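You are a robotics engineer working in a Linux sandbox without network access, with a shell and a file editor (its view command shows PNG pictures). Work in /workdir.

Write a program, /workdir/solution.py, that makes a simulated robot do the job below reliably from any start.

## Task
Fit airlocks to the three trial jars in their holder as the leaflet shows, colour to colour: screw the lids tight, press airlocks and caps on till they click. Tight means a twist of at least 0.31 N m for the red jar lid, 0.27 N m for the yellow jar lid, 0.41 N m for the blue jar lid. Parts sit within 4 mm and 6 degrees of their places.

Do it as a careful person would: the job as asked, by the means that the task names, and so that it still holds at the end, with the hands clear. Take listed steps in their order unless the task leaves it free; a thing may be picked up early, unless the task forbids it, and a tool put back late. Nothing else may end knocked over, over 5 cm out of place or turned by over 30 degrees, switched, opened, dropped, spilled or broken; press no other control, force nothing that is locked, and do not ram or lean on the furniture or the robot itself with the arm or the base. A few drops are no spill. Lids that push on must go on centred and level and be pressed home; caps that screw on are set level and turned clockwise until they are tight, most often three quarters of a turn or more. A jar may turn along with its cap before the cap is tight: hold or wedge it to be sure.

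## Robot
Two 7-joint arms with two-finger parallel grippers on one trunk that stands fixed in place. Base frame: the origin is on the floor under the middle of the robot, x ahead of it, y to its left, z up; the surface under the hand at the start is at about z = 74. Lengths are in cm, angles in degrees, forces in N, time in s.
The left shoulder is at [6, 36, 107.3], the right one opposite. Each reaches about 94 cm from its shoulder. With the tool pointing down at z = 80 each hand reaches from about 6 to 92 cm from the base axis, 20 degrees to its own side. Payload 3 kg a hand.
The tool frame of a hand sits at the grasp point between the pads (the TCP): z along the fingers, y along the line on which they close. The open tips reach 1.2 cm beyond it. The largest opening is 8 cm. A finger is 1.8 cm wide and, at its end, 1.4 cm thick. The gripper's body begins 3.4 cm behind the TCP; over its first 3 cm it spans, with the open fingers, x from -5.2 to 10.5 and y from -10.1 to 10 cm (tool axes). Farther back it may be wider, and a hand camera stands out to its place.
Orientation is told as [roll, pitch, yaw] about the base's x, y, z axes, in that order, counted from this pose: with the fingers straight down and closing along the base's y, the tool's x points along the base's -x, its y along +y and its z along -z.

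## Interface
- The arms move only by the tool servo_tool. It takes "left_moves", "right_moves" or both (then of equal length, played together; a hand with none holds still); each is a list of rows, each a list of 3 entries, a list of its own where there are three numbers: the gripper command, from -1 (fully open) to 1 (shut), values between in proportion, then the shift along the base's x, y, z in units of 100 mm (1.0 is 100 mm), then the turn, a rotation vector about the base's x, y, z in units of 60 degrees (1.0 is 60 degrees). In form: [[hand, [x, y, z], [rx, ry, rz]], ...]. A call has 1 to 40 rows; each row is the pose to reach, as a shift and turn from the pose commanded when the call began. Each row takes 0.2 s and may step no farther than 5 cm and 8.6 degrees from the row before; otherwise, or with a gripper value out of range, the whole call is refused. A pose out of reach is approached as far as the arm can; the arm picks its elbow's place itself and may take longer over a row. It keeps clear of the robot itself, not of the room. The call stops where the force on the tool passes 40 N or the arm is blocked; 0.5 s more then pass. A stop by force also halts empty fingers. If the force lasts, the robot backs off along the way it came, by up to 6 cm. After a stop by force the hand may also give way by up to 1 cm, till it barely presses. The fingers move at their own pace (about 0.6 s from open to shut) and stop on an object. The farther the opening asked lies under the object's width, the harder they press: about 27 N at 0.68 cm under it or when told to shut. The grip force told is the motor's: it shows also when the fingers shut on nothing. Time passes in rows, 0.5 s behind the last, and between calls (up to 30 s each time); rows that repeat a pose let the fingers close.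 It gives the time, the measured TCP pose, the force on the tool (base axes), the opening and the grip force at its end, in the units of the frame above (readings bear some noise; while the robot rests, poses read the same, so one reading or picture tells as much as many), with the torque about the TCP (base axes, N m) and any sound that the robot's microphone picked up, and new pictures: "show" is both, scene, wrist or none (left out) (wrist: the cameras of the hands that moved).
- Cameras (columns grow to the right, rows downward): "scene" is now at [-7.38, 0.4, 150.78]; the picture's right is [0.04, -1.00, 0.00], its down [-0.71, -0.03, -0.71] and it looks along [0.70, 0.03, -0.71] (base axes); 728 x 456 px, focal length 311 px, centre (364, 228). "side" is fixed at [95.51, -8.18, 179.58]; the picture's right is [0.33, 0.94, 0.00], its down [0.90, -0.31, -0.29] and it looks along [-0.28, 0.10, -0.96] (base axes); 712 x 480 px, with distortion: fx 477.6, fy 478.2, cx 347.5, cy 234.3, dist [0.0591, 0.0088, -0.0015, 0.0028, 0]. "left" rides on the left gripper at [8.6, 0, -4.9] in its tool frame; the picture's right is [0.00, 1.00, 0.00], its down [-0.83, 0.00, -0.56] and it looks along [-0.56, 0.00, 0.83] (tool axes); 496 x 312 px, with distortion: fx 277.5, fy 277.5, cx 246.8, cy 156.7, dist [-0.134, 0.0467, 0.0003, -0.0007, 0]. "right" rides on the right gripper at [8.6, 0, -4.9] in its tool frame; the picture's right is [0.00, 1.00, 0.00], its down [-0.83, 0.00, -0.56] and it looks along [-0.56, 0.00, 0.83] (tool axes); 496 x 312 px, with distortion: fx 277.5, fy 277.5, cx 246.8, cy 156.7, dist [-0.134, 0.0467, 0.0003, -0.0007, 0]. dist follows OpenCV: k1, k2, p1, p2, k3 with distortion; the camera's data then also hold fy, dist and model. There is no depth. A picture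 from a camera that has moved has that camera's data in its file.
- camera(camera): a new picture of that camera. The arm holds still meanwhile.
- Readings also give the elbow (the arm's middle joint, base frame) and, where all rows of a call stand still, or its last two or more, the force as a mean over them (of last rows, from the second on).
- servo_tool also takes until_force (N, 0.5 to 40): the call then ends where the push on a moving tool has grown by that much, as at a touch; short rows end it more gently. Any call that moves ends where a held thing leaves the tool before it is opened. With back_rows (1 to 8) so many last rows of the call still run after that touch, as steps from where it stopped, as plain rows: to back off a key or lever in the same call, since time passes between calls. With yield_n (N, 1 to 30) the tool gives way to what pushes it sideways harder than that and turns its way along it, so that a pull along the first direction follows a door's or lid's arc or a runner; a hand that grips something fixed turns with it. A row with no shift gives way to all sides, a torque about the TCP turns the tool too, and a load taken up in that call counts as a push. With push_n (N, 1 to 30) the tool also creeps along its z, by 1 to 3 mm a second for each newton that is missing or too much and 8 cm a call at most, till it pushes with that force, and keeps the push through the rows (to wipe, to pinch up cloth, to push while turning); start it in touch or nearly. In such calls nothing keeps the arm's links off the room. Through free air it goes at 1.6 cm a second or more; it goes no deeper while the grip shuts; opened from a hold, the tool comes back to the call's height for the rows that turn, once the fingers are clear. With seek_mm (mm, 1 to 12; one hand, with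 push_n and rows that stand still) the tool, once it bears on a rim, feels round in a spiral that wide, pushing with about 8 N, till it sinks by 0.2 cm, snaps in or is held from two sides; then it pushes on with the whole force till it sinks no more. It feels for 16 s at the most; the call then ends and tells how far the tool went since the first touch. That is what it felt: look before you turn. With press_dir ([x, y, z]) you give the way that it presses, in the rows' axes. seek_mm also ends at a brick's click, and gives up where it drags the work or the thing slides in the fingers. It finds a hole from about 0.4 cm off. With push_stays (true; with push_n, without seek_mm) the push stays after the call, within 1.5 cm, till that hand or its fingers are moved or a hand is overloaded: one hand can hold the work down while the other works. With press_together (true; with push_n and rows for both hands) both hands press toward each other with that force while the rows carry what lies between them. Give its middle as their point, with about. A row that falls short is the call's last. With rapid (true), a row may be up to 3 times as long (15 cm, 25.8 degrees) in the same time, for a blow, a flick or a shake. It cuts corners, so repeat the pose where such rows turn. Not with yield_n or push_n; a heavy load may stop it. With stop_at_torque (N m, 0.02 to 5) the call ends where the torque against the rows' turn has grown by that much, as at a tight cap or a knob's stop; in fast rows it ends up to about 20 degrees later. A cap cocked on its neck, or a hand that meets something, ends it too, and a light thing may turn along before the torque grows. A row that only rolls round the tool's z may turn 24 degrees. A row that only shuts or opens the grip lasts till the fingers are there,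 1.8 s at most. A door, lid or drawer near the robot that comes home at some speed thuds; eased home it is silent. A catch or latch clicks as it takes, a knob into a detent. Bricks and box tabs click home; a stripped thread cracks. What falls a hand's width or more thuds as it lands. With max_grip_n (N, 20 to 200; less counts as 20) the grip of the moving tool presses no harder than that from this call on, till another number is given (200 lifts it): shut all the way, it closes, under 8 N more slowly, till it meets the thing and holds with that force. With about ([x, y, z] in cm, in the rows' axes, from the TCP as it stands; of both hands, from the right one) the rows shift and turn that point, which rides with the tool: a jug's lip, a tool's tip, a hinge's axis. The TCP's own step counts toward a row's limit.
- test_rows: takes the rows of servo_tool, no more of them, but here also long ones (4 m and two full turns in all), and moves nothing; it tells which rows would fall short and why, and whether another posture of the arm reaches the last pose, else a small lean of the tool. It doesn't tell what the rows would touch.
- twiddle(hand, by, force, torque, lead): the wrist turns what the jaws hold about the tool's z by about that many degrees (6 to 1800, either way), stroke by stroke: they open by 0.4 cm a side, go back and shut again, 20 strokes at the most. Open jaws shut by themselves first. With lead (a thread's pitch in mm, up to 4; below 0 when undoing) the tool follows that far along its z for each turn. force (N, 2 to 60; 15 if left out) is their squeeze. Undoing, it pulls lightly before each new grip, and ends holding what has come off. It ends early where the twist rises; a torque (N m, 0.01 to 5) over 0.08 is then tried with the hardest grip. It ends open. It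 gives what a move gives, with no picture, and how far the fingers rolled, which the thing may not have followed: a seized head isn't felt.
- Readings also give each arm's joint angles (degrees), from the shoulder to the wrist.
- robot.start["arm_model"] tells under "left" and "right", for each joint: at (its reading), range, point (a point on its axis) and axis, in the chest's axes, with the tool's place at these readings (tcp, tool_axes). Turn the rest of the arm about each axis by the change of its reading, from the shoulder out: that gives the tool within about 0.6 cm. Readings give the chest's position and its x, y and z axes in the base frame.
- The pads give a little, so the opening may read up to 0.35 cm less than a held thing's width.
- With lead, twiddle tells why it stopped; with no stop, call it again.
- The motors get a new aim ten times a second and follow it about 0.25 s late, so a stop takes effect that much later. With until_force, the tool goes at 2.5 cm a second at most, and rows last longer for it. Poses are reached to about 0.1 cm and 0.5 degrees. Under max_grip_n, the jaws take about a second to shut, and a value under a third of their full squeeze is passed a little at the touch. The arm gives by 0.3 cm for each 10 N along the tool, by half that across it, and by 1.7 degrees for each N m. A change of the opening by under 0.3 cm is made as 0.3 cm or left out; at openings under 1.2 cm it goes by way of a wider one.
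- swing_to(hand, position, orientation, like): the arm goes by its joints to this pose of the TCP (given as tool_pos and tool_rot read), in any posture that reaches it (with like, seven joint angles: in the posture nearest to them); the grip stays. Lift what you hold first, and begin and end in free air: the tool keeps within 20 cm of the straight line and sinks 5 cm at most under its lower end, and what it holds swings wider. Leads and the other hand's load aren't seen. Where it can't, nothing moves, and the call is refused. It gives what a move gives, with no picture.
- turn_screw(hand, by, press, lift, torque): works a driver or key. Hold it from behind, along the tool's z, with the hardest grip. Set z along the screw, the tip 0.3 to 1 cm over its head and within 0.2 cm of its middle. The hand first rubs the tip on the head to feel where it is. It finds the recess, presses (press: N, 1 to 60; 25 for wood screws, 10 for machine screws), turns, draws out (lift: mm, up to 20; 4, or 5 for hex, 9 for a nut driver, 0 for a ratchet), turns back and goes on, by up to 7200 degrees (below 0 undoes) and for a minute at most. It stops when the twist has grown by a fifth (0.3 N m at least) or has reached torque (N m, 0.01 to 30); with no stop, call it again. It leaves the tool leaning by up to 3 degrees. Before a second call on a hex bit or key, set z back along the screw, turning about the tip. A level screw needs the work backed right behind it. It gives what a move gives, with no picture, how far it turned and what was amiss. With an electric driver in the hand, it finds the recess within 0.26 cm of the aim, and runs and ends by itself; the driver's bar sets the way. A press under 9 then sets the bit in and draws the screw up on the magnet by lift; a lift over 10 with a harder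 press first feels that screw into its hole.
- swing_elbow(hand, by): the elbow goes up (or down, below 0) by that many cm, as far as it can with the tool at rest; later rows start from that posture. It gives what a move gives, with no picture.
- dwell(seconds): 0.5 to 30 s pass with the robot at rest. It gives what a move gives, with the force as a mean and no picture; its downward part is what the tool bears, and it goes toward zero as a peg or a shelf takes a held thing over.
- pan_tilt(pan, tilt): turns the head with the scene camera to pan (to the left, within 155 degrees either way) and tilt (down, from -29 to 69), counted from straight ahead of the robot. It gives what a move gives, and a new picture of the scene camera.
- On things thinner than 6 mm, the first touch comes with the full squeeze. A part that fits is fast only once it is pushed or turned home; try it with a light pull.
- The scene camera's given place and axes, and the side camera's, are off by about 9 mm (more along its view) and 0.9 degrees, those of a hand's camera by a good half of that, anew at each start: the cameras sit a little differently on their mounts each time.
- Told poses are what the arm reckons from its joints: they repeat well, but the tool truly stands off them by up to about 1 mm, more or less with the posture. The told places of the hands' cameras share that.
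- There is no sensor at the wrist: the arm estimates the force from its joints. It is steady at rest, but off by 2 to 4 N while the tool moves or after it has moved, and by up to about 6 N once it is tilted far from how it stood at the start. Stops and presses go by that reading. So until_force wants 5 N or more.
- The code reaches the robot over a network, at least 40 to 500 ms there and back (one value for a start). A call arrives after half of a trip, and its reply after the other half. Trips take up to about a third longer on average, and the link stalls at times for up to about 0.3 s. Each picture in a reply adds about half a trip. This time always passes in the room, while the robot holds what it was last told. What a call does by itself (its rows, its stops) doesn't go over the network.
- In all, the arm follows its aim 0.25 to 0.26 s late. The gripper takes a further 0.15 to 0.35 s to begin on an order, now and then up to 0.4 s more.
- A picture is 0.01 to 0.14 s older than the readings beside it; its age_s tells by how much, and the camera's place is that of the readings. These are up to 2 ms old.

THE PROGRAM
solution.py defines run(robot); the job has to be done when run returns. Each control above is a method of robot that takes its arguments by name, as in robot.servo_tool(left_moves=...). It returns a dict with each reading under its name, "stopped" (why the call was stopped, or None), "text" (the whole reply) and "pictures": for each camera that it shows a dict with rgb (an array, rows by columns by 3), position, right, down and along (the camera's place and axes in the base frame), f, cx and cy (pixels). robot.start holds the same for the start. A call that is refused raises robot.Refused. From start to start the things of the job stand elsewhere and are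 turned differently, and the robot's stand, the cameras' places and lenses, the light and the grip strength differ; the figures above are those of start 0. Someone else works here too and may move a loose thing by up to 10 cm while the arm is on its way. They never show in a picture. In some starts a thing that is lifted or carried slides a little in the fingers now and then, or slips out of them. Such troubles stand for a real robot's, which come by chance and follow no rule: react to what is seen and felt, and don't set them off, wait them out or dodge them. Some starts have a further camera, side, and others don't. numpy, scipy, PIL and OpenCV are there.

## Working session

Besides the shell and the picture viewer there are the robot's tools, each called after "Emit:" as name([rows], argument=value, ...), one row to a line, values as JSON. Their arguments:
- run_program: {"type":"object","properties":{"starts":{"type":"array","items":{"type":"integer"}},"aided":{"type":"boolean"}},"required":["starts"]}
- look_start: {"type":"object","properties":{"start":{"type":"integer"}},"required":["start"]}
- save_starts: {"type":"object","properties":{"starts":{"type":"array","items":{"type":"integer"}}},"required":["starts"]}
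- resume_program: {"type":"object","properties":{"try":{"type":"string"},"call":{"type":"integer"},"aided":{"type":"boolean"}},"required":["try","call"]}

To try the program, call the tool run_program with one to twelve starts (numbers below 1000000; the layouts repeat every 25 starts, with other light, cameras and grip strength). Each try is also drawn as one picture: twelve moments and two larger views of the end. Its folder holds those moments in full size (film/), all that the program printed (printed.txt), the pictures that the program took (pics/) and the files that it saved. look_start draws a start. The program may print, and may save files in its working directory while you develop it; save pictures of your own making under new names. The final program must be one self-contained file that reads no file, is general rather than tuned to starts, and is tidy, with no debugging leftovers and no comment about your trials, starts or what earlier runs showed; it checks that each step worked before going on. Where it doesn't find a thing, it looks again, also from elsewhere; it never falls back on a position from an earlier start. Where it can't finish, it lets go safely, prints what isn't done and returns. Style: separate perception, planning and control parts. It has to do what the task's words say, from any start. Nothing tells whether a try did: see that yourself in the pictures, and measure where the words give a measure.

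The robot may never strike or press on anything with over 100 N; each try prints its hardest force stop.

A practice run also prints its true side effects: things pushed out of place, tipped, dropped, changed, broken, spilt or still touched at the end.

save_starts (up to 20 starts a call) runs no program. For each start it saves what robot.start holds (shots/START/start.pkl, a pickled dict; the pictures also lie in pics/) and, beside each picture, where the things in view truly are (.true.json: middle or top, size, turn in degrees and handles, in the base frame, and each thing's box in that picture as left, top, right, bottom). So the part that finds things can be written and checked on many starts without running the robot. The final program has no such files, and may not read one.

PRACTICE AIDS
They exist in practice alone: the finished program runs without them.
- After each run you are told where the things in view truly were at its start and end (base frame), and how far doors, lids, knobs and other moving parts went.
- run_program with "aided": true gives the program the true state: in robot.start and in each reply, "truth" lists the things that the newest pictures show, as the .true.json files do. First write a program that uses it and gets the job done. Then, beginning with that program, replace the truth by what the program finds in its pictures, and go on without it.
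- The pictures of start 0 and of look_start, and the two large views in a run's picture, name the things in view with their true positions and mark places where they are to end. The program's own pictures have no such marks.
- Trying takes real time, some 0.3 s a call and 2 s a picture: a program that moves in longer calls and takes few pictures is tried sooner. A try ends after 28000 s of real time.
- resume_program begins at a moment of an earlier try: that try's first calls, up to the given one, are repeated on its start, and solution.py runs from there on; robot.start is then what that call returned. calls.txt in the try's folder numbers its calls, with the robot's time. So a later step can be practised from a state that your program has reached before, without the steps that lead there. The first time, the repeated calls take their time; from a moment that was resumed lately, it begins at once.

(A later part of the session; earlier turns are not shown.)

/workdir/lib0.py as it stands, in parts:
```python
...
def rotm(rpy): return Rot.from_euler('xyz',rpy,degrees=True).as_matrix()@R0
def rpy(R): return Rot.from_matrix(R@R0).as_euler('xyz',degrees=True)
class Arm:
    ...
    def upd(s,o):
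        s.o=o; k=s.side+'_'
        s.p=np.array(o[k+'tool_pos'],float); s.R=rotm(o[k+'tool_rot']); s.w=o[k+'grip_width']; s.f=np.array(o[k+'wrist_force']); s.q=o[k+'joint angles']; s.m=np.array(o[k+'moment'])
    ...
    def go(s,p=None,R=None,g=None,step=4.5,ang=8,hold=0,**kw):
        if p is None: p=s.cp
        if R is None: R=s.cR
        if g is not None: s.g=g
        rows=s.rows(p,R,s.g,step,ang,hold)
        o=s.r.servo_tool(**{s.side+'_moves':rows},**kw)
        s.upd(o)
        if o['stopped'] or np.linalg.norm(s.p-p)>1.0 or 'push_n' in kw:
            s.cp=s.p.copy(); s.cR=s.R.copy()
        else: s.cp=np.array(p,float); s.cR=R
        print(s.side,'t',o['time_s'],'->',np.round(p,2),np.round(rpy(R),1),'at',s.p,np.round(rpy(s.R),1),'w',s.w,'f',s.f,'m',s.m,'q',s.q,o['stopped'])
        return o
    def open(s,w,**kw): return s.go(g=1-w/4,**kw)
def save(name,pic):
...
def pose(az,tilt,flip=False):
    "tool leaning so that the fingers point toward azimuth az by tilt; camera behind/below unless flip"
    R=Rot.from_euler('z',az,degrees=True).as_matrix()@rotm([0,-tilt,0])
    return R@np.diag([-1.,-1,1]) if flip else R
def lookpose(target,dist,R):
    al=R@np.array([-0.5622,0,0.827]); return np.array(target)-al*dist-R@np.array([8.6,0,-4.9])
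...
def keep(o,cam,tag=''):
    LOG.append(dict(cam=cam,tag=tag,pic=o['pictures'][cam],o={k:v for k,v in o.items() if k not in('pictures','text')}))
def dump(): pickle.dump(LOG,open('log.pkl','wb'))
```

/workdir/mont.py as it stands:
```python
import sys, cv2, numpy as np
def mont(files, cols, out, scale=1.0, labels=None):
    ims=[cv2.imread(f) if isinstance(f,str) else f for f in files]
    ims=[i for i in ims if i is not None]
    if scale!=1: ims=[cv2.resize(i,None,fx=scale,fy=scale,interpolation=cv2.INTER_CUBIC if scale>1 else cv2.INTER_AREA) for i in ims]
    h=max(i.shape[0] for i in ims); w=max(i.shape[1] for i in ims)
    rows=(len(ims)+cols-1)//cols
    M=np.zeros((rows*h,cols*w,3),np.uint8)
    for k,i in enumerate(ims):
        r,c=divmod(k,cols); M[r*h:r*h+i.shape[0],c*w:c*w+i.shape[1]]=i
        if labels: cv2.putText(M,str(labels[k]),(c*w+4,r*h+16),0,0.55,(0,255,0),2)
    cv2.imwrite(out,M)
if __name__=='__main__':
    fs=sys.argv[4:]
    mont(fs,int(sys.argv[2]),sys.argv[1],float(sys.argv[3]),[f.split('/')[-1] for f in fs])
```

```bash
cd /workdir; cat > cam0.py <<'E'
import numpy as np, cv2, pickle
from scipy.spatial.transform import Rotation as Rot
from scipy.optimize import least_squares
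from lib0 import rotm
class View:
    def __init__(s,pic,x=np.zeros(6)):
        s.pic=pic; s.rgb=pic['rgb']; A=np.array([pic['right'],pic['down'],pic['along']]).T
        u,_,vt=np.linalg.svd(A); s.A0=u@vt; s.p0=np.array(pic['position'],float); s.set(x)
        s.K=np.array([[pic['f'],0,pic['cx']],[0,pic.get('fy',pic['f']),pic['cy']],[0,0,1]]); s.d=np.array(pic.get('dist',np.zeros(5)),float)
    def set(s,x): s.A=s.A0@Rot.from_rotvec(x[3:]).as_matrix(); s.p=s.p0+s.A0@x[:3]
    def proj(s,P):
        c=(np.atleast_2d(P)-s.p)@s.A; x=c[:,0]/c[:,2]; y=c[:,1]/c[:,2]; r=x*x+y*y; k1,k2,p1,p2,k3=s.d; f=1+r*(k1+r*(k2+r*k3))
        return np.c_[s.K[0,0]*(x*f+2*p1*x*y+p2*(r+2*x*x))+s.K[0,2]-.5, s.K[1,1]*(y*f+p1*(r+2*y*y)+2*p2*x*y)+s.K[1,2]-.5]
    def ray(s,uv):
        n=cv2.undistortPointsIter(np.array(uv,float).reshape(-1,1,2)+.5,s.K,s.d,None,None,(3,30,1e-9)).reshape(-1,2)
        r=np.c_[n,np.ones(len(n))]@s.A.T; return r/np.linalg.norm(r,axis=1)[:,None]
    def onz(s,uv,z):
        r=s.ray(uv); return s.p+r*((z-s.p[2])/r[:,2])[:,None]
def ortho(v,x0,x1,y0,y1,z,res=0.05):
    X,Y=np.meshgrid(np.arange(x1,x0,-res),np.arange(y1,y0,-res),indexing='ij')
    uv=v.proj(np.c_[X.ravel(),Y.ravel(),np.full(X.size,z)]).astype(np.float32).reshape(*X.shape,2)
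    return cv2.remap(v.rgb,uv[...,0],uv[...,1],cv2.INTER_CUBIC)
E
cat > cal0.py <<'E'
from cam0 import *
import sys
L=pickle.load(open('runs/004_start0/log.pkl','rb'))
dots={'red':np.array([60.2,15,78.6]),'yellow':np.array([60.2,6,78.6]),'blue':np.array([60.2,-3,78.6])}
def blob(v,P,col):
    res=0.04; im=ortho(v,P[0]-2.4,P[0]+2.4,P[1]-2.4,P[1]+2.4,P[2],res).astype(np.float32)
    r,g,b=[np.log(im[...,i]+5) for i in range(3)]
    s={'red':r-g,'yellow':g-b+ 2*(g-r),'blue':b-r}[col]
    hi=np.percentile(s,95); bg=np.median(s); 
    m=(s>(hi+bg)/2).astype(np.uint8); n,lab,st,ce=cv2.connectedComponentsWithStats(m)
    if n<2: return
    k=1+np.argmax(st[1:,4]); d=2*np.sqrt(st[k,4]/np.pi)*res
    if not 1.6<d<2.2 or abs(st[k,2]-st[k,3])>4: return
    Q=np.array([P[0]+2.4-ce[k,1]*res,P[1]+2.4-ce[k,0]*res,P[2]]); return v.proj(Q)[0],d
X={}
for cam in('right','left'):
    V=[View(l['pic']) for l in L if l['tag']=='cal' and l['cam']==cam]
    obs=[(v,k,blob(v,P,c)) for v in V for k,(c,P) in enumerate(dots.items())]; obs=[o for o in obs if o[2] is not None]
    def res(x):
        for v in V: v.set(x[:6])
        return np.concatenate([v.proj(x[6+3*k:9+3*k])[0]-b[0] for v,k,b in obs])
    r=least_squares(res,np.r_[np.zeros(6),np.concatenate(list(dots.values()))],loss='soft_l1')
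    print(cam,len(obs),np.round(r.x[:3],3),np.round(np.degrees(r.x[3:6]),2),np.round(r.x[6:],2),'rms',np.std(r.fun),np.mean([o[2][1] for o in obs]))
    print(np.round(r.fun,1)); print(np.sqrt(np.diag(np.linalg.inv(r.jac.T@r.jac)))[:9]*0.4)
    X[cam]=r.x[:6]
pickle.dump(X,open('cal_s0.pkl','wb'))
from mont import mont
ims=[]
for l in [L[0],L[10]]:
    v=View(l['pic'],X[l['cam']]); im=ortho(v,57,71,-10,22,78.6,0.025)[:,:,::-1].copy()
    for y in (15,6,-3): cv2.circle(im,(int((22-y)*40),int((71-64.5)*40)),int(3*40),(0,255,0),1)
    cv2.rectangle(im,(60,int(1.8*40)),(60+29*40,int(12.2*40)),(0,255,0),1); ims.append(im)
mont(ims,1,'v/a.png',0.8)
E
python3 cal0.py
```

```text
right 30 [0.055 0.141 0.48 ] [ 0.01 -0.35  0.06] [60.21 15.57 78.52 60.26  6.02 78.57 60.31 -3.55 78.57] rms 0.22665120533340036 1.8752562018868661
[ 0.1  0.5  0.2  0.1 -0.1  0.3  0.3  0.   0.2  0.1  0.3  0.  -0.   0.1
  0.  -0.3 -0.3  0.  -0.  -0.1  0.   0.   0.2 -0.   0.1 -0.3  0.1 -0.3
 -0.1  0.  -0.1  0.5  0.1  0.5 -0.2  0.3 -0.1  0.1 -0.  -0.3  0.   0.
 -0.  -0.6 -0.2 -0.5 -0.1 -0.6 -0.1  0.  -0.3  0.  -0.1  0.1  0.2 -0.1
  0.2  0.1 -0.2  0.3]
[0.07002357 0.08939441 0.37215346 0.00260098 0.00257018 0.0065589
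 0.08257274 0.13943993 0.05420537]
left 30 [-0.132  0.648 -0.479] [ 0.15 -0.02 -0.72] [60.21 15.67 78.52 60.27  6.08 78.53 60.32 -3.53 78.5 ] rms 0.15761055860193668 1.8177220646346106
[ 0.2 -0.  -0.   0.  -0.   0.1 -0.2  0.3 -0.2  0.3 -0.   0.2  0.1  0.1
 -0.1 -0.3  0.1  0.1  0.1  0.   0.1  0.   0.  -0.1  0.1  0.  -0.1 -0.1
 -0.1  0.2  0.1 -0.3  0.  -0.1 -0.  -0.  -0.   0.2  0.2 -0.6 -0.1  0.2
  0.1 -0.1  0.1 -0.1  0.  -0.2 -0.1  0.1 -0.  -0.3 -0.1  0.1 -0.  -0.1
  0.1  0.3 -0.1 -0. ]
[0.0708354  0.09535274 0.38865238 0.00269949 0.00256429 0.00655737
 0.08219276 0.14200042 0.05647933]
```

View /workdir/v/a.png

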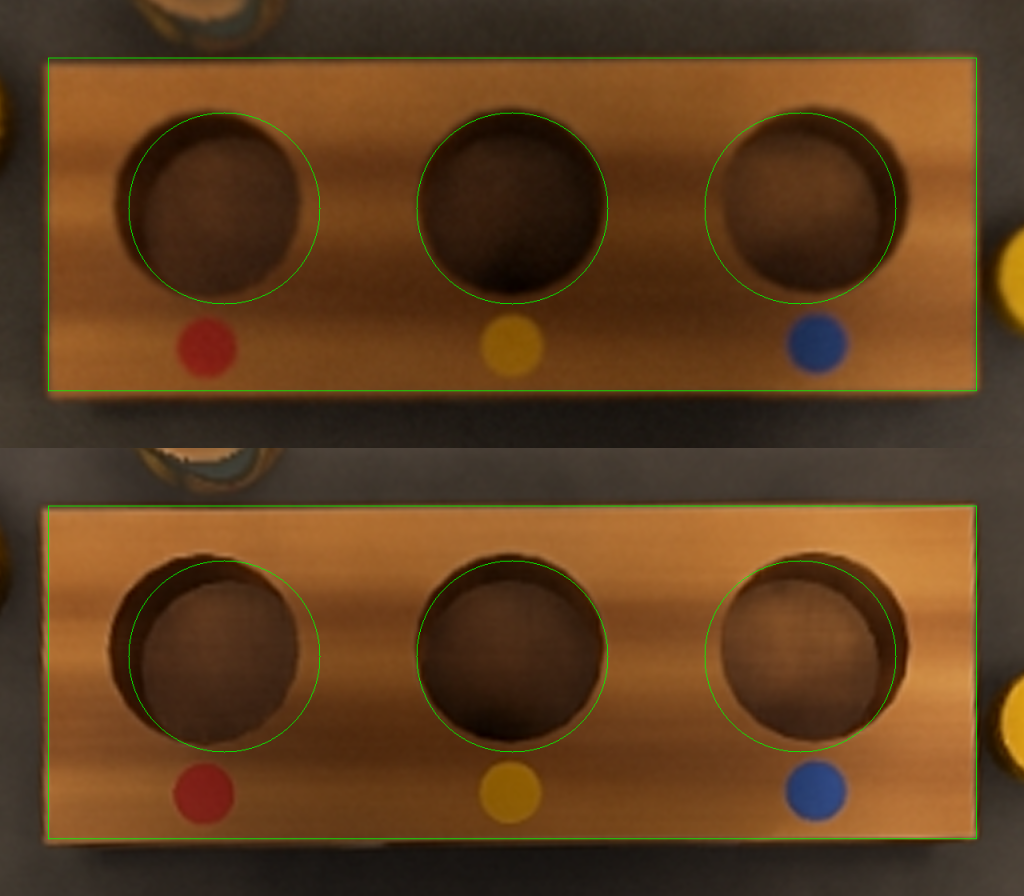

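```bash
cd /workdir; cat > ex1.py <<'E'
def run(robot):
    L=Arm(robot,'left'); R=Arm(robot,'right')
    R.go([50,-30,108],rotm([0,0,0]))
    def shot(A,t,d,az,tilt,tag):
        Rr=pose(az,tilt); p=lookpose(t,d,Rr)
        if np.linalg.norm(p-A.cp)>8: A.go([*A.cp[:2],max(A.cp[2],98)]); A.go([*p[:2],max(p[2],98)],Rr)
        o=A.go(p,Rr,show='wrist',hold=1); keep(o,A.side,tag)
    shot(L,[77.5,26,81],20,-10,25,'jar')
    shot(L,[77.5,26,81],22,-40,25,'jar')
    shot(L,[77.5,26,84],20,0,-20,'jar')
    shot(L,[90.6,33.3,76.7],25,-70,-15,'ljar')
    shot(L,[68.5,37.9,76],15,0,10,'lid')
    shot(L,[68.5,37.9,76],15,-30,-20,'lid')
    shot(L,[55.6,34.6,76],15,0,10,'lid')
    L.go([58,40,108],rotm([0,0,0]))
    shot(R,[94.2,-26.4,75.7],20,0,0,'air')
    shot(R,[94.2,-26.4,75.7],15,0,0,'air')
    shot(R,[78,-19,80],17,0,20,'air')
    shot(R,[78,-19,80],19,0,-25,'air')
    shot(R,[76.7,-30.6,75],15,-60,5,'float')
    shot(R,[50.5,-2.9,74.6],14,0,10,'cap')
    dump()
E
cat lib0.py ex1.py > solution.py
```

```text
(no output)
```

Emit:
run_program(starts=[0], aided=true)

```text
start 0: the program ran to its end; ended at 65 s after 35 calls; force stops 0; side effects: none; picture: runs/005_start0/film.png
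truly, at the start (base frame, cm): red trial jar middle [73.8, 16.3, 80.4], turned 172.0 degrees; white float middle [84.0, -11.3, 75.1], turned -92.0 degrees; yellow trial jar middle [90.6, 33.3, 76.7], turned -91.0 degrees; white float middle [76.7, -30.6, 75.1], turned 2.0 degrees; blue trial jar middle [77.5, 26.0, 80.4], turned -90.0 degrees; white float middle [72.1, -22.7, 76.6], turned 26.0 degrees; red jar lid middle [68.5, 37.9, 75.9], turned -17.0 degrees; red airlock middle [78.0, -19.0, 79.3], turned -90.0 degrees; red airlock cap middle [75.7, -9.3, 75.6], turned 15.0 degrees; yellow jar lid middle [68.5, 26.0, 75.9], turned -90.0 degrees; yellow airlock middle [94.2, -26.4, 75.7], turned -5.0 degrees; yellow airlock cap middle [62.8, -12.4, 75.6], turned 103.0 degrees; blue jar lid middle [55.6, 34.6, 75.9], turned 12.0 degrees; blue airlock middle [83.0, 5.1, 76.3], turned 15.0 degrees; blue airlock cap middle [50.5, -2.9, 74.6], turned 40.0 degrees; jar holder middle [64.0, 6.0, 76.8], turned -90.0 degrees
truly, at the end (base frame, cm): red trial jar middle [73.8, 16.3, 80.4], turned 172.0 degrees; white float middle [84.0, -11.3, 75.1], turned -92.0 degrees; yellow trial jar middle [90.6, 33.3, 76.7], turned -91.0 degrees; white float middle [76.7, -30.6, 75.1], turned 2.0 degrees; blue trial jar middle [77.5, 26.0, 80.4], turned -90.0 degrees; white float middle [72.1, -22.7, 76.6], turned 26.0 degrees; red jar lid middle [68.5, 37.9, 75.9], turned -17.0 degrees; red airlock middle [78.0, -19.0, 79.3], turned -90.0 degrees; red airlock cap middle [75.7, -9.3, 75.6], turned 15.0 degrees; yellow jar lid middle [68.5, 26.0, 75.9], turned -90.0 degrees; yellow airlock middle [94.2, -26.4, 75.7], turned -5.0 degrees; yellow airlock cap middle [62.8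, -12.4, 75.6], turned 103.0 degrees; blue jar lid middle [55.6, 34.6, 75.9], turned 12.0 degrees; blue airlock middle [83.0, 5.1, 76.3], turned 15.0 degrees; blue airlock cap middle [50.5, -2.9, 74.6], turned 40.0 degrees; jar holder middle [64.0, 6.0, 76.8], turned -90.0 degrees
 [ 0.  -0.1  0.1] at [ 85.15 -26.97  99.13] [ 0.  -0.1  0.1] w 7.99 f [-0.1  0.9 -0.5] m [ 0.06 -0.12  0.02] q [7.7, 65.9, -4.3, 25.7, 3.8, 88.4, 5.7] None
right t 42.4 -> [ 94.37 -26.4   98.  ] [0. 0. 0.] at [ 85.15 -26.94  99.13] [-0.  -0.2  0.1] w 7.99 f [-0.3  1.2 -0.4] m [-0.16 -0.14 -0.01] q [7.5, 67.5, -4.0, 22.8, 3.7, 89.5, 5.8] None
right t 43.4 -> [ 94.37 -26.4   83.2 ] [0. 0. 0.] at [ 85.24 -26.99  98.88] [-0.  -0.2  0.1] w 7.99 f [-0.1  2.   0.1] m [-0.08 -0.04  0.12] q [7.6, 66.1, -4.0, 25.8, 3.6, 88.0, 5.7] None
right t 44.6 -> [ 85.24 -26.99  98.88] [-0.  -0.2  0.1] at [ 85.24 -27.    98.84] [-0.  -0.2  0.1] w 7.99 f [-0.1  1.9  0.1] m [-0.08 -0.05  0.13] q [7.6, 66.2, -4.0, 25.8, 3.6, 88.0, 5.7] None
right t 47.6 -> [ 73.97 -19.    98.  ] [  0. -20.   0.] at [ 74.04 -19.06  97.9 ] [  0.2 -20.1  -0.4] w 7.99 f [-0.6  2.1 -0.1] m [-0.17 -0.32 -0.1 ] q [18.0, 23.8, -3.8, 106.4, -6.6, 30.6, 20.2] None
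right t 50.0 -> [ 73.97 -19.    88.28] [  0. -20.   0.] at [ 74.02 -19.02  88.24] [  0.2 -20.1  -0.4] w 7.99 f [-0.9  1.5 -0.8] m [ 0.08 -0.23  0.02] q [18.3, 33.2, -4.5, 107.4, -7.4, 20.2, 21.9] None
right t 52.3 -> [ 80.68 -19.    90.68] [ 0. 25.  0.] at [ 79.16 -19.01  90.08] [ 0.  14.8  0. ] w 7.99 f [-0.4  1.4 -1.3] m [-0.07 -0.14 -0.03] q [11.5, 69.4, 2.2, 30.5, 1.1, 94.6, 12.5] None
right t 53.6 -> [ 79.16 -19.01  98.  ] [ 0.  14.8  0. ] at [ 79.07 -19.06  93.04] [ 0.  14.5  0. ] w 7.99 f [-0.2  1.3 -0.6] m [-0.08 -0.15  0.01] q [11.5, 68.8, 2.3, 27.3, 1.1, 98.1, 12.7] None
right t 56.2 -> [ 76.46 -30.18  98.  ] [ -0.  -5. -60.] at [ 76.41 -30.18  98.06] [  0.4  -4.8 -60.5] w 7.99 f [-0.7  2.3 -0.3] m [-0.26 -0.15 -0.03] q [13.7, 31.7, -10.0, 88.0, 1.2, 58.3, 65.2] None
right t 58.0 -> [ 76.46 -30.18  82.49] [ -0.  -5. -60.] at [ 76.42 -30.21  82.44] [  0.3  -4.9 -60.2] w 7.99 f [-0.7  1.1 -1.5] m [ 0.04 -0.04  0.  ] q [12.9, 44.9, -8.8, 90.4, 2.7, 42.9, 65.0] None
right t 59.9 -> [ 76.46 -30.18  98.  ] [ -0.  -5. -60.] at [ 76.41 -30.16  97.97] [  0.2  -4.9 -60.2] w 7.99 f [ 0.   1.3 -1.3] m [-0.07 -0.16 -0.07] q [14.0, 31.9, -10.3, 87.9, 1.2, 58.5, 64.9] None
right t 62.5 -> [50.06 -2.9  98.  ] [  0. -10.   0.] at [49.99 -2.92 97.96] [  0.1 -10.   -0.1] w 7.99 f [-0.1  0.9 -1.2] m [-0.02 -0.03  0.06] q [31.7, 3.8, 6.4, 130.6, -10.6, 38.1, 46.1] None
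right t 64.4 -> [50.06 -2.9  81.3 ] [  0. -10.   0.] at [49.93 -2.88 81.28] [ 0.1 -9.9 -0.3] w 7.99 f [-1.1  1.1  0.3] m [-0.07 -0.35  0.06] q [34.7, 24.8, 1.3, 131.1, -21.7, 17.1, 56.4] None
```

```bash
cd /workdir; cat > prof.py <<'E'
from cam0 import *
from mont import mont
def axial(v,c,a,h,w,res):
    "picture on the plane through the axis facing the camera"
    a=np.array(a,float); c=np.array(c,float); s=np.cross(a,v.p-c); s/=np.linalg.norm(s)
    T,S=np.meshgrid(np.arange(h,-h,-res),np.arange(-w,w,res),indexing='ij')
    uv=v.proj(c+T.reshape(-1,1)*a+S.reshape(-1,1)*s).astype(np.float32).reshape(*T.shape,2)
    im=cv2.remap(v.rgb,uv[...,0],uv[...,1],cv2.INTER_CUBIC)[:,:,::-1].copy()
    im=np.clip(im*1.4,0,255).astype(np.uint8)
    for t in np.arange(-int(h),int(h)+1):
        y=int((h-t)/res); cv2.line(im,(0,y),(10,y),(0,255,0),1); cv2.putText(im,str(t),(12,y+4),0,0.35,(0,255,0),1); cv2.circle(im,(int(w/res),y),1,(0,255,0),-1)
    for t in np.arange(-int(w),int(w)+1): x=int((w+t)/res); cv2.line(im,(x,0),(x,8),(0,255,0),1); cv2.circle(im,(x,int(h/res)),1,(0,255,0),-1)
    return im
if __name__=='__main__':
    L=pickle.load(open('runs/005_start0/log.pkl','rb')); X=pickle.load(open('cal_s0.pkl','rb'))
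    V=[View(l['pic'],X[l['cam']]) for l in L]
    ims=[axial(V[0],[77.5,26,80.4],[0,0,1],7.5,4,0.025),axial(V[1],[77.5,26,80.4],[0,0,1],7.5,4,0.025),axial(V[3],[90.6,33.3,76.7],[1,0,0],7.5,4,0.025),
     axial(V[7],[94.2,-26.4,75.7],[0.087,.996,0],5,2.66,0.0166),axial(V[9],[78,-19,79.3],[0,0,1],5,2.66,0.0166)]
    mont(ims,5,'v/a.png')
    mont([V[i].rgb[::-1,::-1,::-1].copy() for i in (2,4,6,10,11,12)],3,'v/b.png',1.1)
E
python3 prof.py
```

```text
(no output)
```

View /workdir/v/a.png

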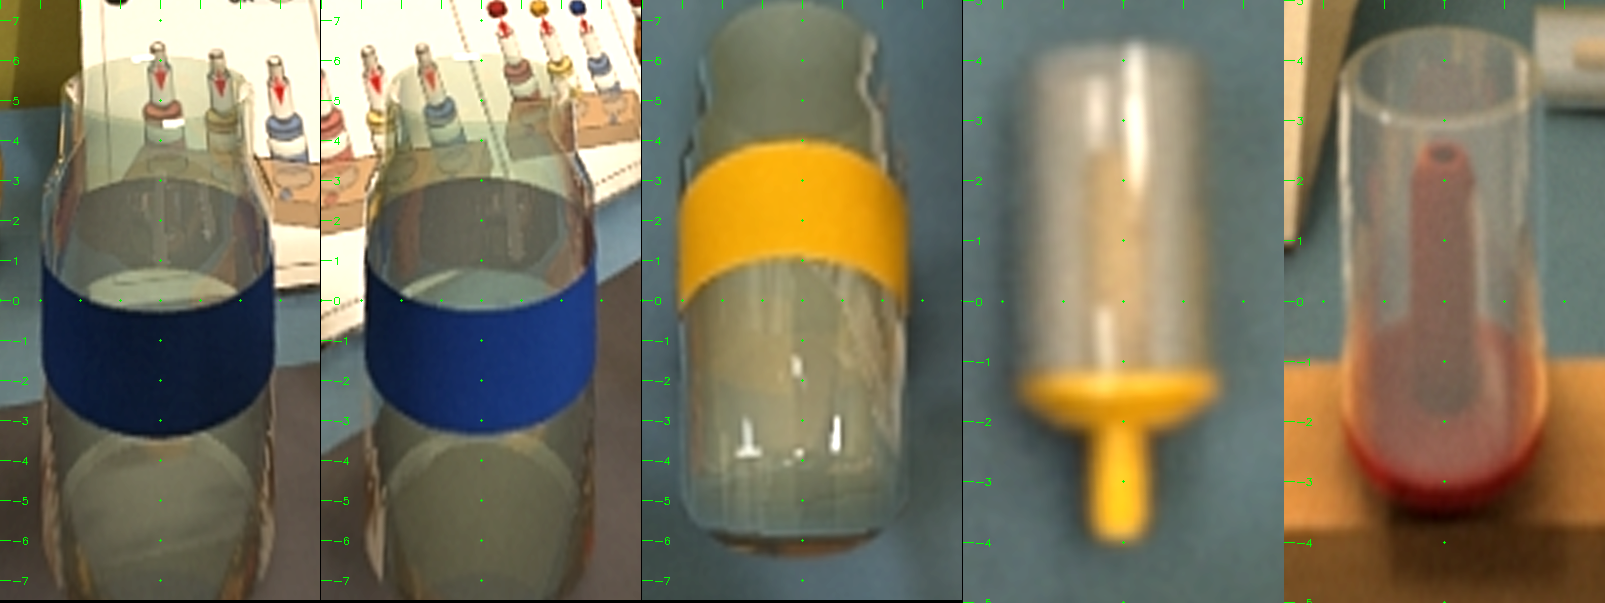

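View /workdir/v/b.png

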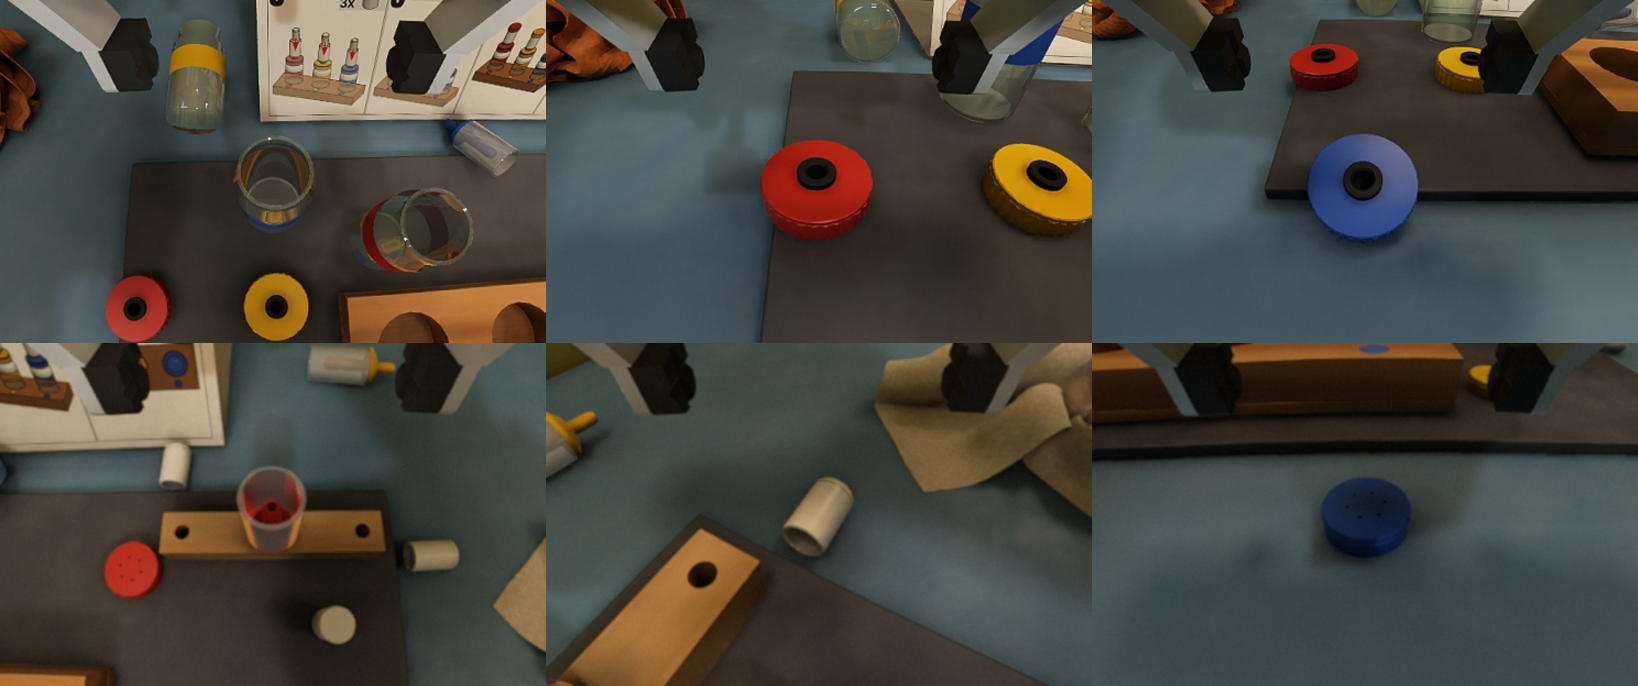

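```bash
cd /workdir; python3 - <<'E'
s=open('lib0.py').read()
s=s.replace("""        print(s.side,'t',o['time_s'],'->',np.round(p,2),np.round(rpy(R),1),'at',s.p,np.round(rpy(s.R),1),'w',s.w,'f',s.f,'m',s.m,'q',s.q,o['stopped'])
""","""        s.say(o)
""")
s=s.replace("    def open(s,w","""    def say(s,o):
        s.upd(o)
        if s.verbose:
            ex={k:v for k,v in o.items() if not k.startswith(('left','right','chest','head')) and k not in('text','truth','pictures','time_s') and v}
            print(s.side[0],o['time_s'],s.p,np.round(rpy(s.R),1),'w',s.w,o[s.side+'_grip_force'],'f',s.f,'m',s.m,ex or '',*[tt(o,n) for n in s.watch])
    def sync(s,o): s.say(o); s.cp=s.p.copy(); s.cR=s.R.copy()
    verbose=True; watch=()
    def open(s,w""")
s+='''
def th(o,n):
    return [t for t in o.get('truth',[]) if t['name']==n]
def tt(o,n):
    return ' '.join(f"| {n.split()[-1]} {t['centre']} y{t['yaw']:.0f} t{t['tilt']}" for t in th(o,n))
'''
open('lib0.py','w').write(s)
E
cat > ex1.py <<'E'
def run(robot):
    L=Arm(robot,'left'); R=Arm(robot,'right')
    R.go([50,-30,108],rotm([0,0,0]))
    L.watch=['red trial jar','red jar lid']
    L.go([73.8,16.3,98],rotm([0,0,-65]))
    L.go([73.8,16.3,82.8],step=2.5,hold=1)
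    L.go(g=1,hold=1,max_grip_n=40)
    L.go([73.8,16.3,90],step=2.5)
    L.go([64.7,15.5,90],rotm([0,0,-65]),hold=1,show='wrist')
    L.go([64.7,15.5,82],step=1,until_force=8)
    L.go(g=-1,hold=1)
    L.go([64.7,15.5,96])
    L.go([68.5,37.9,96],rotm([0,0,0]))
    L.go([68.5,37.9,76.4],step=3,hold=1)
    L.go(g=1,hold=1)
    L.go([68.5,37.9,93])
    L.go([64.7,15.5,93],rotm([0,0,70]))
    L.go([64.7,15.5,89.5],hold=1,show='wrist')
    L.go([64.7,15.5,85],step=0.5,until_force=6)
    for k in range(9):
        L.go(R=Rot.from_euler('z',-30,degrees=True).as_matrix()@L.cR,push_n=8,stop_at_torque=0.6)
    print(L.o['text'])
    L.go(g=-1,hold=1)
    L.go(L.cp+[0,0,6],show='both')
E
cat lib0.py ex1.py > solution.py
```

```text
(no output)
```

Emit:
run_program(starts=[0], aided=true)

```text
start 0: the program ran to its end; ended at 53 s after 27 calls; force stops 0; side effects: none; picture: runs/006_start0/film.png
truly, at the start (base frame, cm): red trial jar middle [73.8, 16.3, 80.4], turned 172.0 degrees; white float middle [84.0, -11.3, 75.1], turned -92.0 degrees; yellow trial jar middle [90.6, 33.3, 76.7], turned -91.0 degrees; white float middle [76.7, -30.6, 75.1], turned 2.0 degrees; blue trial jar middle [77.5, 26.0, 80.4], turned -90.0 degrees; white float middle [72.1, -22.7, 76.6], turned 26.0 degrees; red jar lid middle [68.5, 37.9, 75.9], turned -17.0 degrees; red airlock middle [78.0, -19.0, 79.3], turned -90.0 degrees; red airlock cap middle [75.7, -9.3, 75.6], turned 15.0 degrees; yellow jar lid middle [68.5, 26.0, 75.9], turned -90.0 degrees; yellow airlock middle [94.2, -26.4, 75.7], turned -5.0 degrees; yellow airlock cap middle [62.8, -12.4, 75.6], turned 103.0 degrees; blue jar lid middle [55.6, 34.6, 75.9], turned 12.0 degrees; blue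 airlock middle [83.0, 5.1, 76.3], turned 15.0 degrees; blue airlock cap middle [50.5, -2.9, 74.6], turned 40.0 degrees; jar holder middle [64.0, 6.0, 76.8], turned -90.0 degrees
truly, at the end (base frame, cm): red trial jar middle [64.8, 15.5, 81.4], turned 159.0 degrees; white float middle [84.0, -11.3, 75.1], turned -92.0 degrees; yellow trial jar middle [90.6, 33.3, 76.7], turned -91.0 degrees; white float middle [76.7, -30.6, 75.1], turned 2.0 degrees; blue trial jar middle [77.5, 26.0, 80.4], turned -90.0 degrees; white float middle [72.1, -22.7, 76.6], turned 26.0 degrees; red jar lid middle [64.8, 15.5, 86.9], turned 144.0 degrees; red airlock middle [78.0, -19.0, 79.3], turned -90.0 degrees; red airlock cap middle [75.7, -9.3, 75.6], turned 15.0 degrees; yellow jar lid middle [68.5, 26.0, 75.9], turned -90.0 degrees; yellow airlock middle [94.2, -26.4, 75.7], turned -5.0 degrees; yellow airlock cap middle [62.8, -12.4, 75.6], turned 103.0 degrees; blue jar lid middle [55.6, 34.6, 75.8], turned 12.0 degrees; blue airlock middle [83.0, 5.1, 76.3], turned 14.0 degrees; blue airlock cap middle [50.5, -2.9, 74.6], turned 40.0 degrees; jar holder middle [64.0, 6.0, 76.8], turned -90.0 degrees
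0 | lid [64.7, 15.4, 87.1] y24 t0
l 37.6 [64.75 15.38 87.54] [-0.  -0.2  9.8] w 5.37 26.7 f [-0.4  0.   9.2] m [ 0.26  0.04 -0.03]  | jar [64.7, 15.4, 81.4] y167 t0 | lid [64.7, 15.4, 87.1] y-6 t0
l 39.2 [64.72 15.38 87.51] [  0.1  -0.6 -20.4] w 5.37 27.4 f [ 0.4 -1.2  5.8] m [ 0.04 -0.09  0.1 ]  | jar [64.7, 15.4, 81.4] y167 t0 | lid [64.7, 15.4, 87.1] y-36 t0
l 40.9 [64.72 15.36 87.47] [  0.2  -0.5 -50.2] w 5.37 26.9 f [-0.8 -1.7  7.2] m [ 0.19 -0.02  0.03]  | jar [64.7, 15.4, 81.4] y166 t0 | lid [64.7, 15.4, 87.0] y-66 t0
l 42.6 [64.77 15.4  87.43] [  0.2  -0.5 -80. ] w 5.37 27.4 f [-0.7 -1.1  8.2] m [ 0.02 -0.08  0.08]  | jar [64.8, 15.4, 81.4] y164 t0 | lid [64.8, 15.4, 87.0] y-96 t0
l 44.2 [64.77 15.38 87.39] [   0.2   -0.2 -110.3] w 5.37 27.3 f [-1.5 -1.   8.5] m [-0.02 -0.03 -0.01]  | jar [64.8, 15.4, 81.4] y164 t0 | lid [64.8, 15.4, 87.0] y-126 t0
l 45.9 [64.74 15.39 87.35] [   0.2   -0.2 -140.2] w 5.37 27.2 f [-0.8 -0.8  9.3] m [0.14 0.   0.02]  | jar [64.8, 15.4, 81.4] y163 t0 | lid [64.8, 15.4, 86.9] y-156 t0
l 47.5 [64.74 15.4  87.32] [   0.2    0.  -170. ] w 5.37 27.2 f [-2.6 -1.   7.5] m [ 0.06 -0.01  0.02]  | jar [64.8, 15.4, 81.4] y162 t0 | lid [64.8, 15.4, 86.9] y174 t0
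l 49.3 [64.76 15.44 87.31] [0.000e+00 1.000e-01 1.598e+02] w 5.37 27.5 f [0.4 0.4 7.4] m [0.11 0.07 0.06]  | jar [64.8, 15.5, 81.4] y159 t0 | lid [64.8, 15.5, 86.9] y144 t0
time_s: 49.3
left_tool_pos: [64.76, 15.44, 87.31]
left_tool_rot: [0.0, 0.1, 159.8]
left_wrist_force: [0.4, 0.4, 7.4]
left_moment: [0.11, 0.07, 0.06]
left_grip_width: 5.37
left_grip_force: 27.5
left_joint angles: [-19.5, 36.0, 41.8, 109.7, -32.5, 46.7, -160.3]
left_elbow: [30.0, 38.71, 129.22]
right_tool_pos: [49.99, -29.99, 108.0]
right_tool_rot: [0.0, 0.0, 0.1]
right_wrist_force: [0.5, 0.6, -0.3]
right_moment: [-0.07, -0.09, -0.08]
right_grip_width: 7.99
right_grip_force: 0.1
right_joint angles: [13.2, -18.3, -5.1, 136.9, -1.8, 61.4, 9.1]
right_elbow: [4.09, -37.22, 139.89]
left joints allow a turn about the tool's z of: [60.0, -330.0]
chest position: [-0.02, 0.01, 107.29]
chest axes: [[1.0, 0.0, 0.0002], [0.0, 1.0, 0.0], [-0.0002, 0.0, 1.0]]
head pan, tilt: [2.6, 45.1]
l 51.4 [64.75 15.44 87.32] [  0.    0.  159.8] w 7.99 0.0 f [ 0.6 -1.  -0.8] m [0.08 0.02 0.03]  | jar [64.8, 15.5, 81.4] y159 t0 | lid [64.8, 15.5, 86.9] y144 t0
l 52.6 [64.6  15.47 92.9 ] [1.000e-01 0.000e+00 1.598e+02] w 7.99 0.2 f [ 0.4 -1.4 -1.1] m [0.28 0.   0.01]  | jar [64.8, 15.5, 81.4] y159 t0 | lid [64.8, 15.5, 86.9] y144 t0
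```

```bash
cd /workdir; d=$(ls -d runs/*|tail -1); grep -E "^[lr] " $d/printed.txt | cut -c1-330
```

```text
r 1.8 [ 49.95 -30.02 108.04] [ 0.2 -0.1  0.1] w 7.99 0.1 f [ 0.   1.3 -0.3] m [-0.12 -0.15  0.09] 
l 4.5 [73.76 16.27 98.09] [  0.    0.3 -65. ] w 7.99 0.2 f [ 0.7  0.6 -1.6] m [-0.14 -0.07  0.06]  | jar [73.8, 16.3, 80.4] y172 t0 | lid [68.5, 37.9, 75.9] y-17 t0
l 6.9 [73.73 16.28 82.81] [  0.    0.2 -64.8] w 7.99 0.1 f [ 0.   0.2 -0.7] m [ 0.   -0.19  0.07]  | jar [73.8, 16.3, 80.4] y172 t0 | lid [68.5, 37.9, 75.9] y-17 t0
l 9.1 [73.73 16.32 82.81] [ -0.1   0.2 -64.8] w 5.54 26.8 f [ 0.3  0.4 -0.9] m [-0.02 -0.18  0.08]  | jar [73.8, 16.3, 80.4] y172 t0 | lid [68.5, 37.9, 75.9] y-17 t0
l 10.6 [73.77 16.29 89.99] [ -0.1   0.3 -64.8] w 5.54 26.8 f [-0.1 -0.6 -3. ] m [ 0.14 -0.08 -0.02]  | jar [73.8, 16.3, 87.6] y172 t0 | lid [68.5, 37.9, 75.9] y-17 t0
l 12.2 [64.72 15.43 90.01] [ -0.    0.2 -64.7] w 5.54 27.1 f [ 0.3 -1.2 -2.4] m [ 0.15 -0.12 -0.03]  | jar [64.7, 15.5, 87.6] y172 t0 | lid [68.5, 37.9, 75.9] y-17 t0
l 16.2 [64.7  15.52 83.79] [ -0.1   0.2 -64.8] w 5.54 26.6 f [-0.1 -0.8 -0.8] m [ 0.2  -0.04  0.12] {'stopped': "stopped in row 8 (left hand): the force on the tool changed by as much as was asked; the commanded pose now lies on the row's line, as far along as the tool got", 'stopped in row 8 (left hand)': "the force on the tool
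l 17.8 [64.7  15.52 83.79] [  0.    0.2 -64.8] w 7.99 0.1 f [-0.1 -1.2 -1. ] m [ 0.21 -0.06  0.12]  | jar [64.7, 15.5, 81.4] y172 t0 | lid [68.5, 37.9, 75.9] y-17 t0
l 19.3 [64.66 15.49 95.98] [ -0.1   0.2 -64.8] w 7.99 0.1 f [ 0.  -1.1 -0.9] m [ 0.08 -0.16  0.12]  | jar [64.7, 15.5, 81.4] y172 t0 | lid [68.5, 37.9, 75.9] y-17 t0
l 21.9 [68.55 37.82 96.07] [-0.3 -0.2 -0.1] w 7.99 0.0 f [ 0.1  0.  -0.6] m [-0.01 -0.12  0.03]  | jar [64.7, 15.5, 81.4] y172 t0 | lid [68.5, 37.9, 75.9] y-17 t0
l 24.4 [68.49 37.87 76.43] [-0.1 -0.2 -0.3] w 7.99 0.0 f [ 0.6 -0.6 -0.8] m [ 0.11  0.   -0.01]  | jar [64.7, 15.5, 81.4] y172 t0 | lid [68.5, 37.9, 75.9] y-17 t0
l 26.5 [68.49 37.88 76.42] [-0.1 -0.2 -0.3] w 5.37 27.5 f [ 0.7 -0.8 -0.7] m [ 0.13  0.02 -0.01]  | jar [64.7, 15.5, 81.4] y172 t0 | lid [68.5, 37.9, 76.0] y-16 t0
l 28.2 [68.47 37.81 92.94] [-0.1 -0.1 -0.3] w 5.37 27.2 f [ 0.  -0.5 -1.2] m [-0.08 -0.03  0.06]  | jar [64.7, 15.5, 81.4] y172 t0 | lid [68.5, 37.8, 92.5] y-16 t0
l 30.9 [64.69 15.43 92.98] [ 0.2 -0.2 69.6] w 5.37 26.9 f [-0.1 -0.1 -1.1] m [ 0.09 -0.02  0.01]  | jar [64.7, 15.5, 81.4] y172 t0 | lid [64.7, 15.4, 92.5] y54 t0
l 32.1 [64.65 15.46 89.53] [ 0.1 -0.1 70. ] w 5.37 26.9 f [ 0.4 -0.5 -1.3] m [ 0.06 -0.01  0.15]  | jar [64.7, 15.5, 81.4] y172 t0 | lid [64.7, 15.4, 89.1] y54 t0
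l 34.3 [64.71 15.48 87.61] [ 0.1 -0.1 70. ] w 5.37 27.2 f [-0.3  0.8  0. ] m [-0.19 -0.06  0.07] {'stopped': "stopped in row 6 (left hand): the force on the tool changed by as much as was asked; the commanded pose now lies on the row's line, as far along as the tool got", 'stopped in row 6 (left hand)': "the force on the tool ch
l 35.9 [64.77 15.39 87.58] [ 0.1  0.  39.9] w 5.37 27.1 f [-2.7  1.   7.2] m [-0.09 -0.05 -0.07]  | jar [64.7, 15.4, 81.4] y167 t0 | lid [64.7, 15.4, 87.1] y24 t0
l 37.6 [64.75 15.38 87.54] [-0.  -0.2  9.8] w 5.37 26.7 f [-0.4  0.   9.2] m [ 0.26  0.04 -0.03]  | jar [64.7, 15.4, 81.4] y167 t0 | lid [64.7, 15.4, 87.1] y-6 t0
l 39.2 [64.72 15.38 87.51] [  0.1  -0.6 -20.4] w 5.37 27.4 f [ 0.4 -1.2  5.8] m [ 0.04 -0.09  0.1 ]  | jar [64.7, 15.4, 81.4] y167 t0 | lid [64.7, 15.4, 87.1] y-36 t0
l 40.9 [64.72 15.36 87.47] [  0.2  -0.5 -50.2] w 5.37 26.9 f [-0.8 -1.7  7.2] m [ 0.19 -0.02  0.03]  | jar [64.7, 15.4, 81.4] y166 t0 | lid [64.7, 15.4, 87.0] y-66 t0
l 42.6 [64.77 15.4  87.43] [  0.2  -0.5 -80. ] w 5.37 27.4 f [-0.7 -1.1  8.2] m [ 0.02 -0.08  0.08]  | jar [64.8, 15.4, 81.4] y164 t0 | lid [64.8, 15.4, 87.0] y-96 t0
l 44.2 [64.77 15.38 87.39] [   0.2   -0.2 -110.3] w 5.37 27.3 f [-1.5 -1.   8.5] m [-0.02 -0.03 -0.01]  | jar [64.8, 15.4, 81.4] y164 t0 | lid [64.8, 15.4, 87.0] y-126 t0
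l 45.9 [64.74 15.39 87.35] [   0.2   -0.2 -140.2] w 5.37 27.2 f [-0.8 -0.8  9.3] m [0.14 0.   0.02]  | jar [64.8, 15.4, 81.4] y163 t0 | lid [64.8, 15.4, 86.9] y-156 t0
l 47.5 [64.74 15.4  87.32] [   0.2    0.  -170. ] w 5.37 27.2 f [-2.6 -1.   7.5] m [ 0.06 -0.01  0.02]  | jar [64.8, 15.4, 81.4] y162 t0 | lid [64.8, 15.4, 86.9] y174 t0
l 49.3 [64.76 15.44 87.31] [0.000e+00 1.000e-01 1.598e+02] w 5.37 27.5 f [0.4 0.4 7.4] m [0.11 0.07 0.06]  | jar [64.8, 15.5, 81.4] y159 t0 | lid [64.8, 15.5, 86.9] y144 t0
l 51.4 [64.75 15.44 87.32] [  0.    0.  159.8] w 7.99 0.0 f [ 0.6 -1.  -0.8] m [0.08 0.02 0.03]  | jar [64.8, 15.5, 81.4] y159 t0 | lid [64.8, 15.5, 86.9] y144 t0
l 52.6 [64.6  15.47 92.9 ] [1.000e-01 0.000e+00 1.598e+02] w 7.99 0.2 f [ 0.4 -1.4 -1.1] m [0.28 0.   0.01]  | jar [64.8, 15.5, 81.4] y159 t0 | lid [64.8, 15.5, 86.9] y144 t0
```

```bash
cd /workdir; python3 - <<'E'
s=open('lib0.py').read()
s=s.replace("""ex={k:v for k,v in o.items() if not k.startswith(('left','right','chest','head')) and k not in('text','truth','pictures','time_s') and v}""",
"""ex={k[:30]:str(v)[:s.cut] for k,v in o.items() if not k.startswith(('left','right','chest','head','stopped in')) and k not in('text','truth','pictures','time_s') and v}""")
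s=s.replace("verbose=True;","cut=90; verbose=True;").replace("import numpy as np, cv2, pickle\n","import numpy as np, cv2, pickle\nnp.set_printoptions(suppress=True,linewidth=200)\n")
s+='''
def Rz(a): return Rot.from_euler('z',a,degrees=True).as_matrix()
'''
open('lib0.py','w').write(s)
E
cat > ex1.py <<'E'
def run(robot):
    L=Arm(robot,'left')
    L.watch=['red trial jar','red jar lid']
    L.go(g=-1,hold=1)
    L.go(R=rotm([0,0,-60])); L.go(R=rotm([0,0,70]))
    L.go(g=1,hold=1,max_grip_n=200)
    for k in range(18):
        L.go(R=Rz(-15)@L.cR,push_n=8,ang=3,hold=2)
    L.go(g=-1,hold=1)
    L.go(L.cp+[0,0,6])
E
cat lib0.py ex1.py > solution.py
```

```text
(no output)
```

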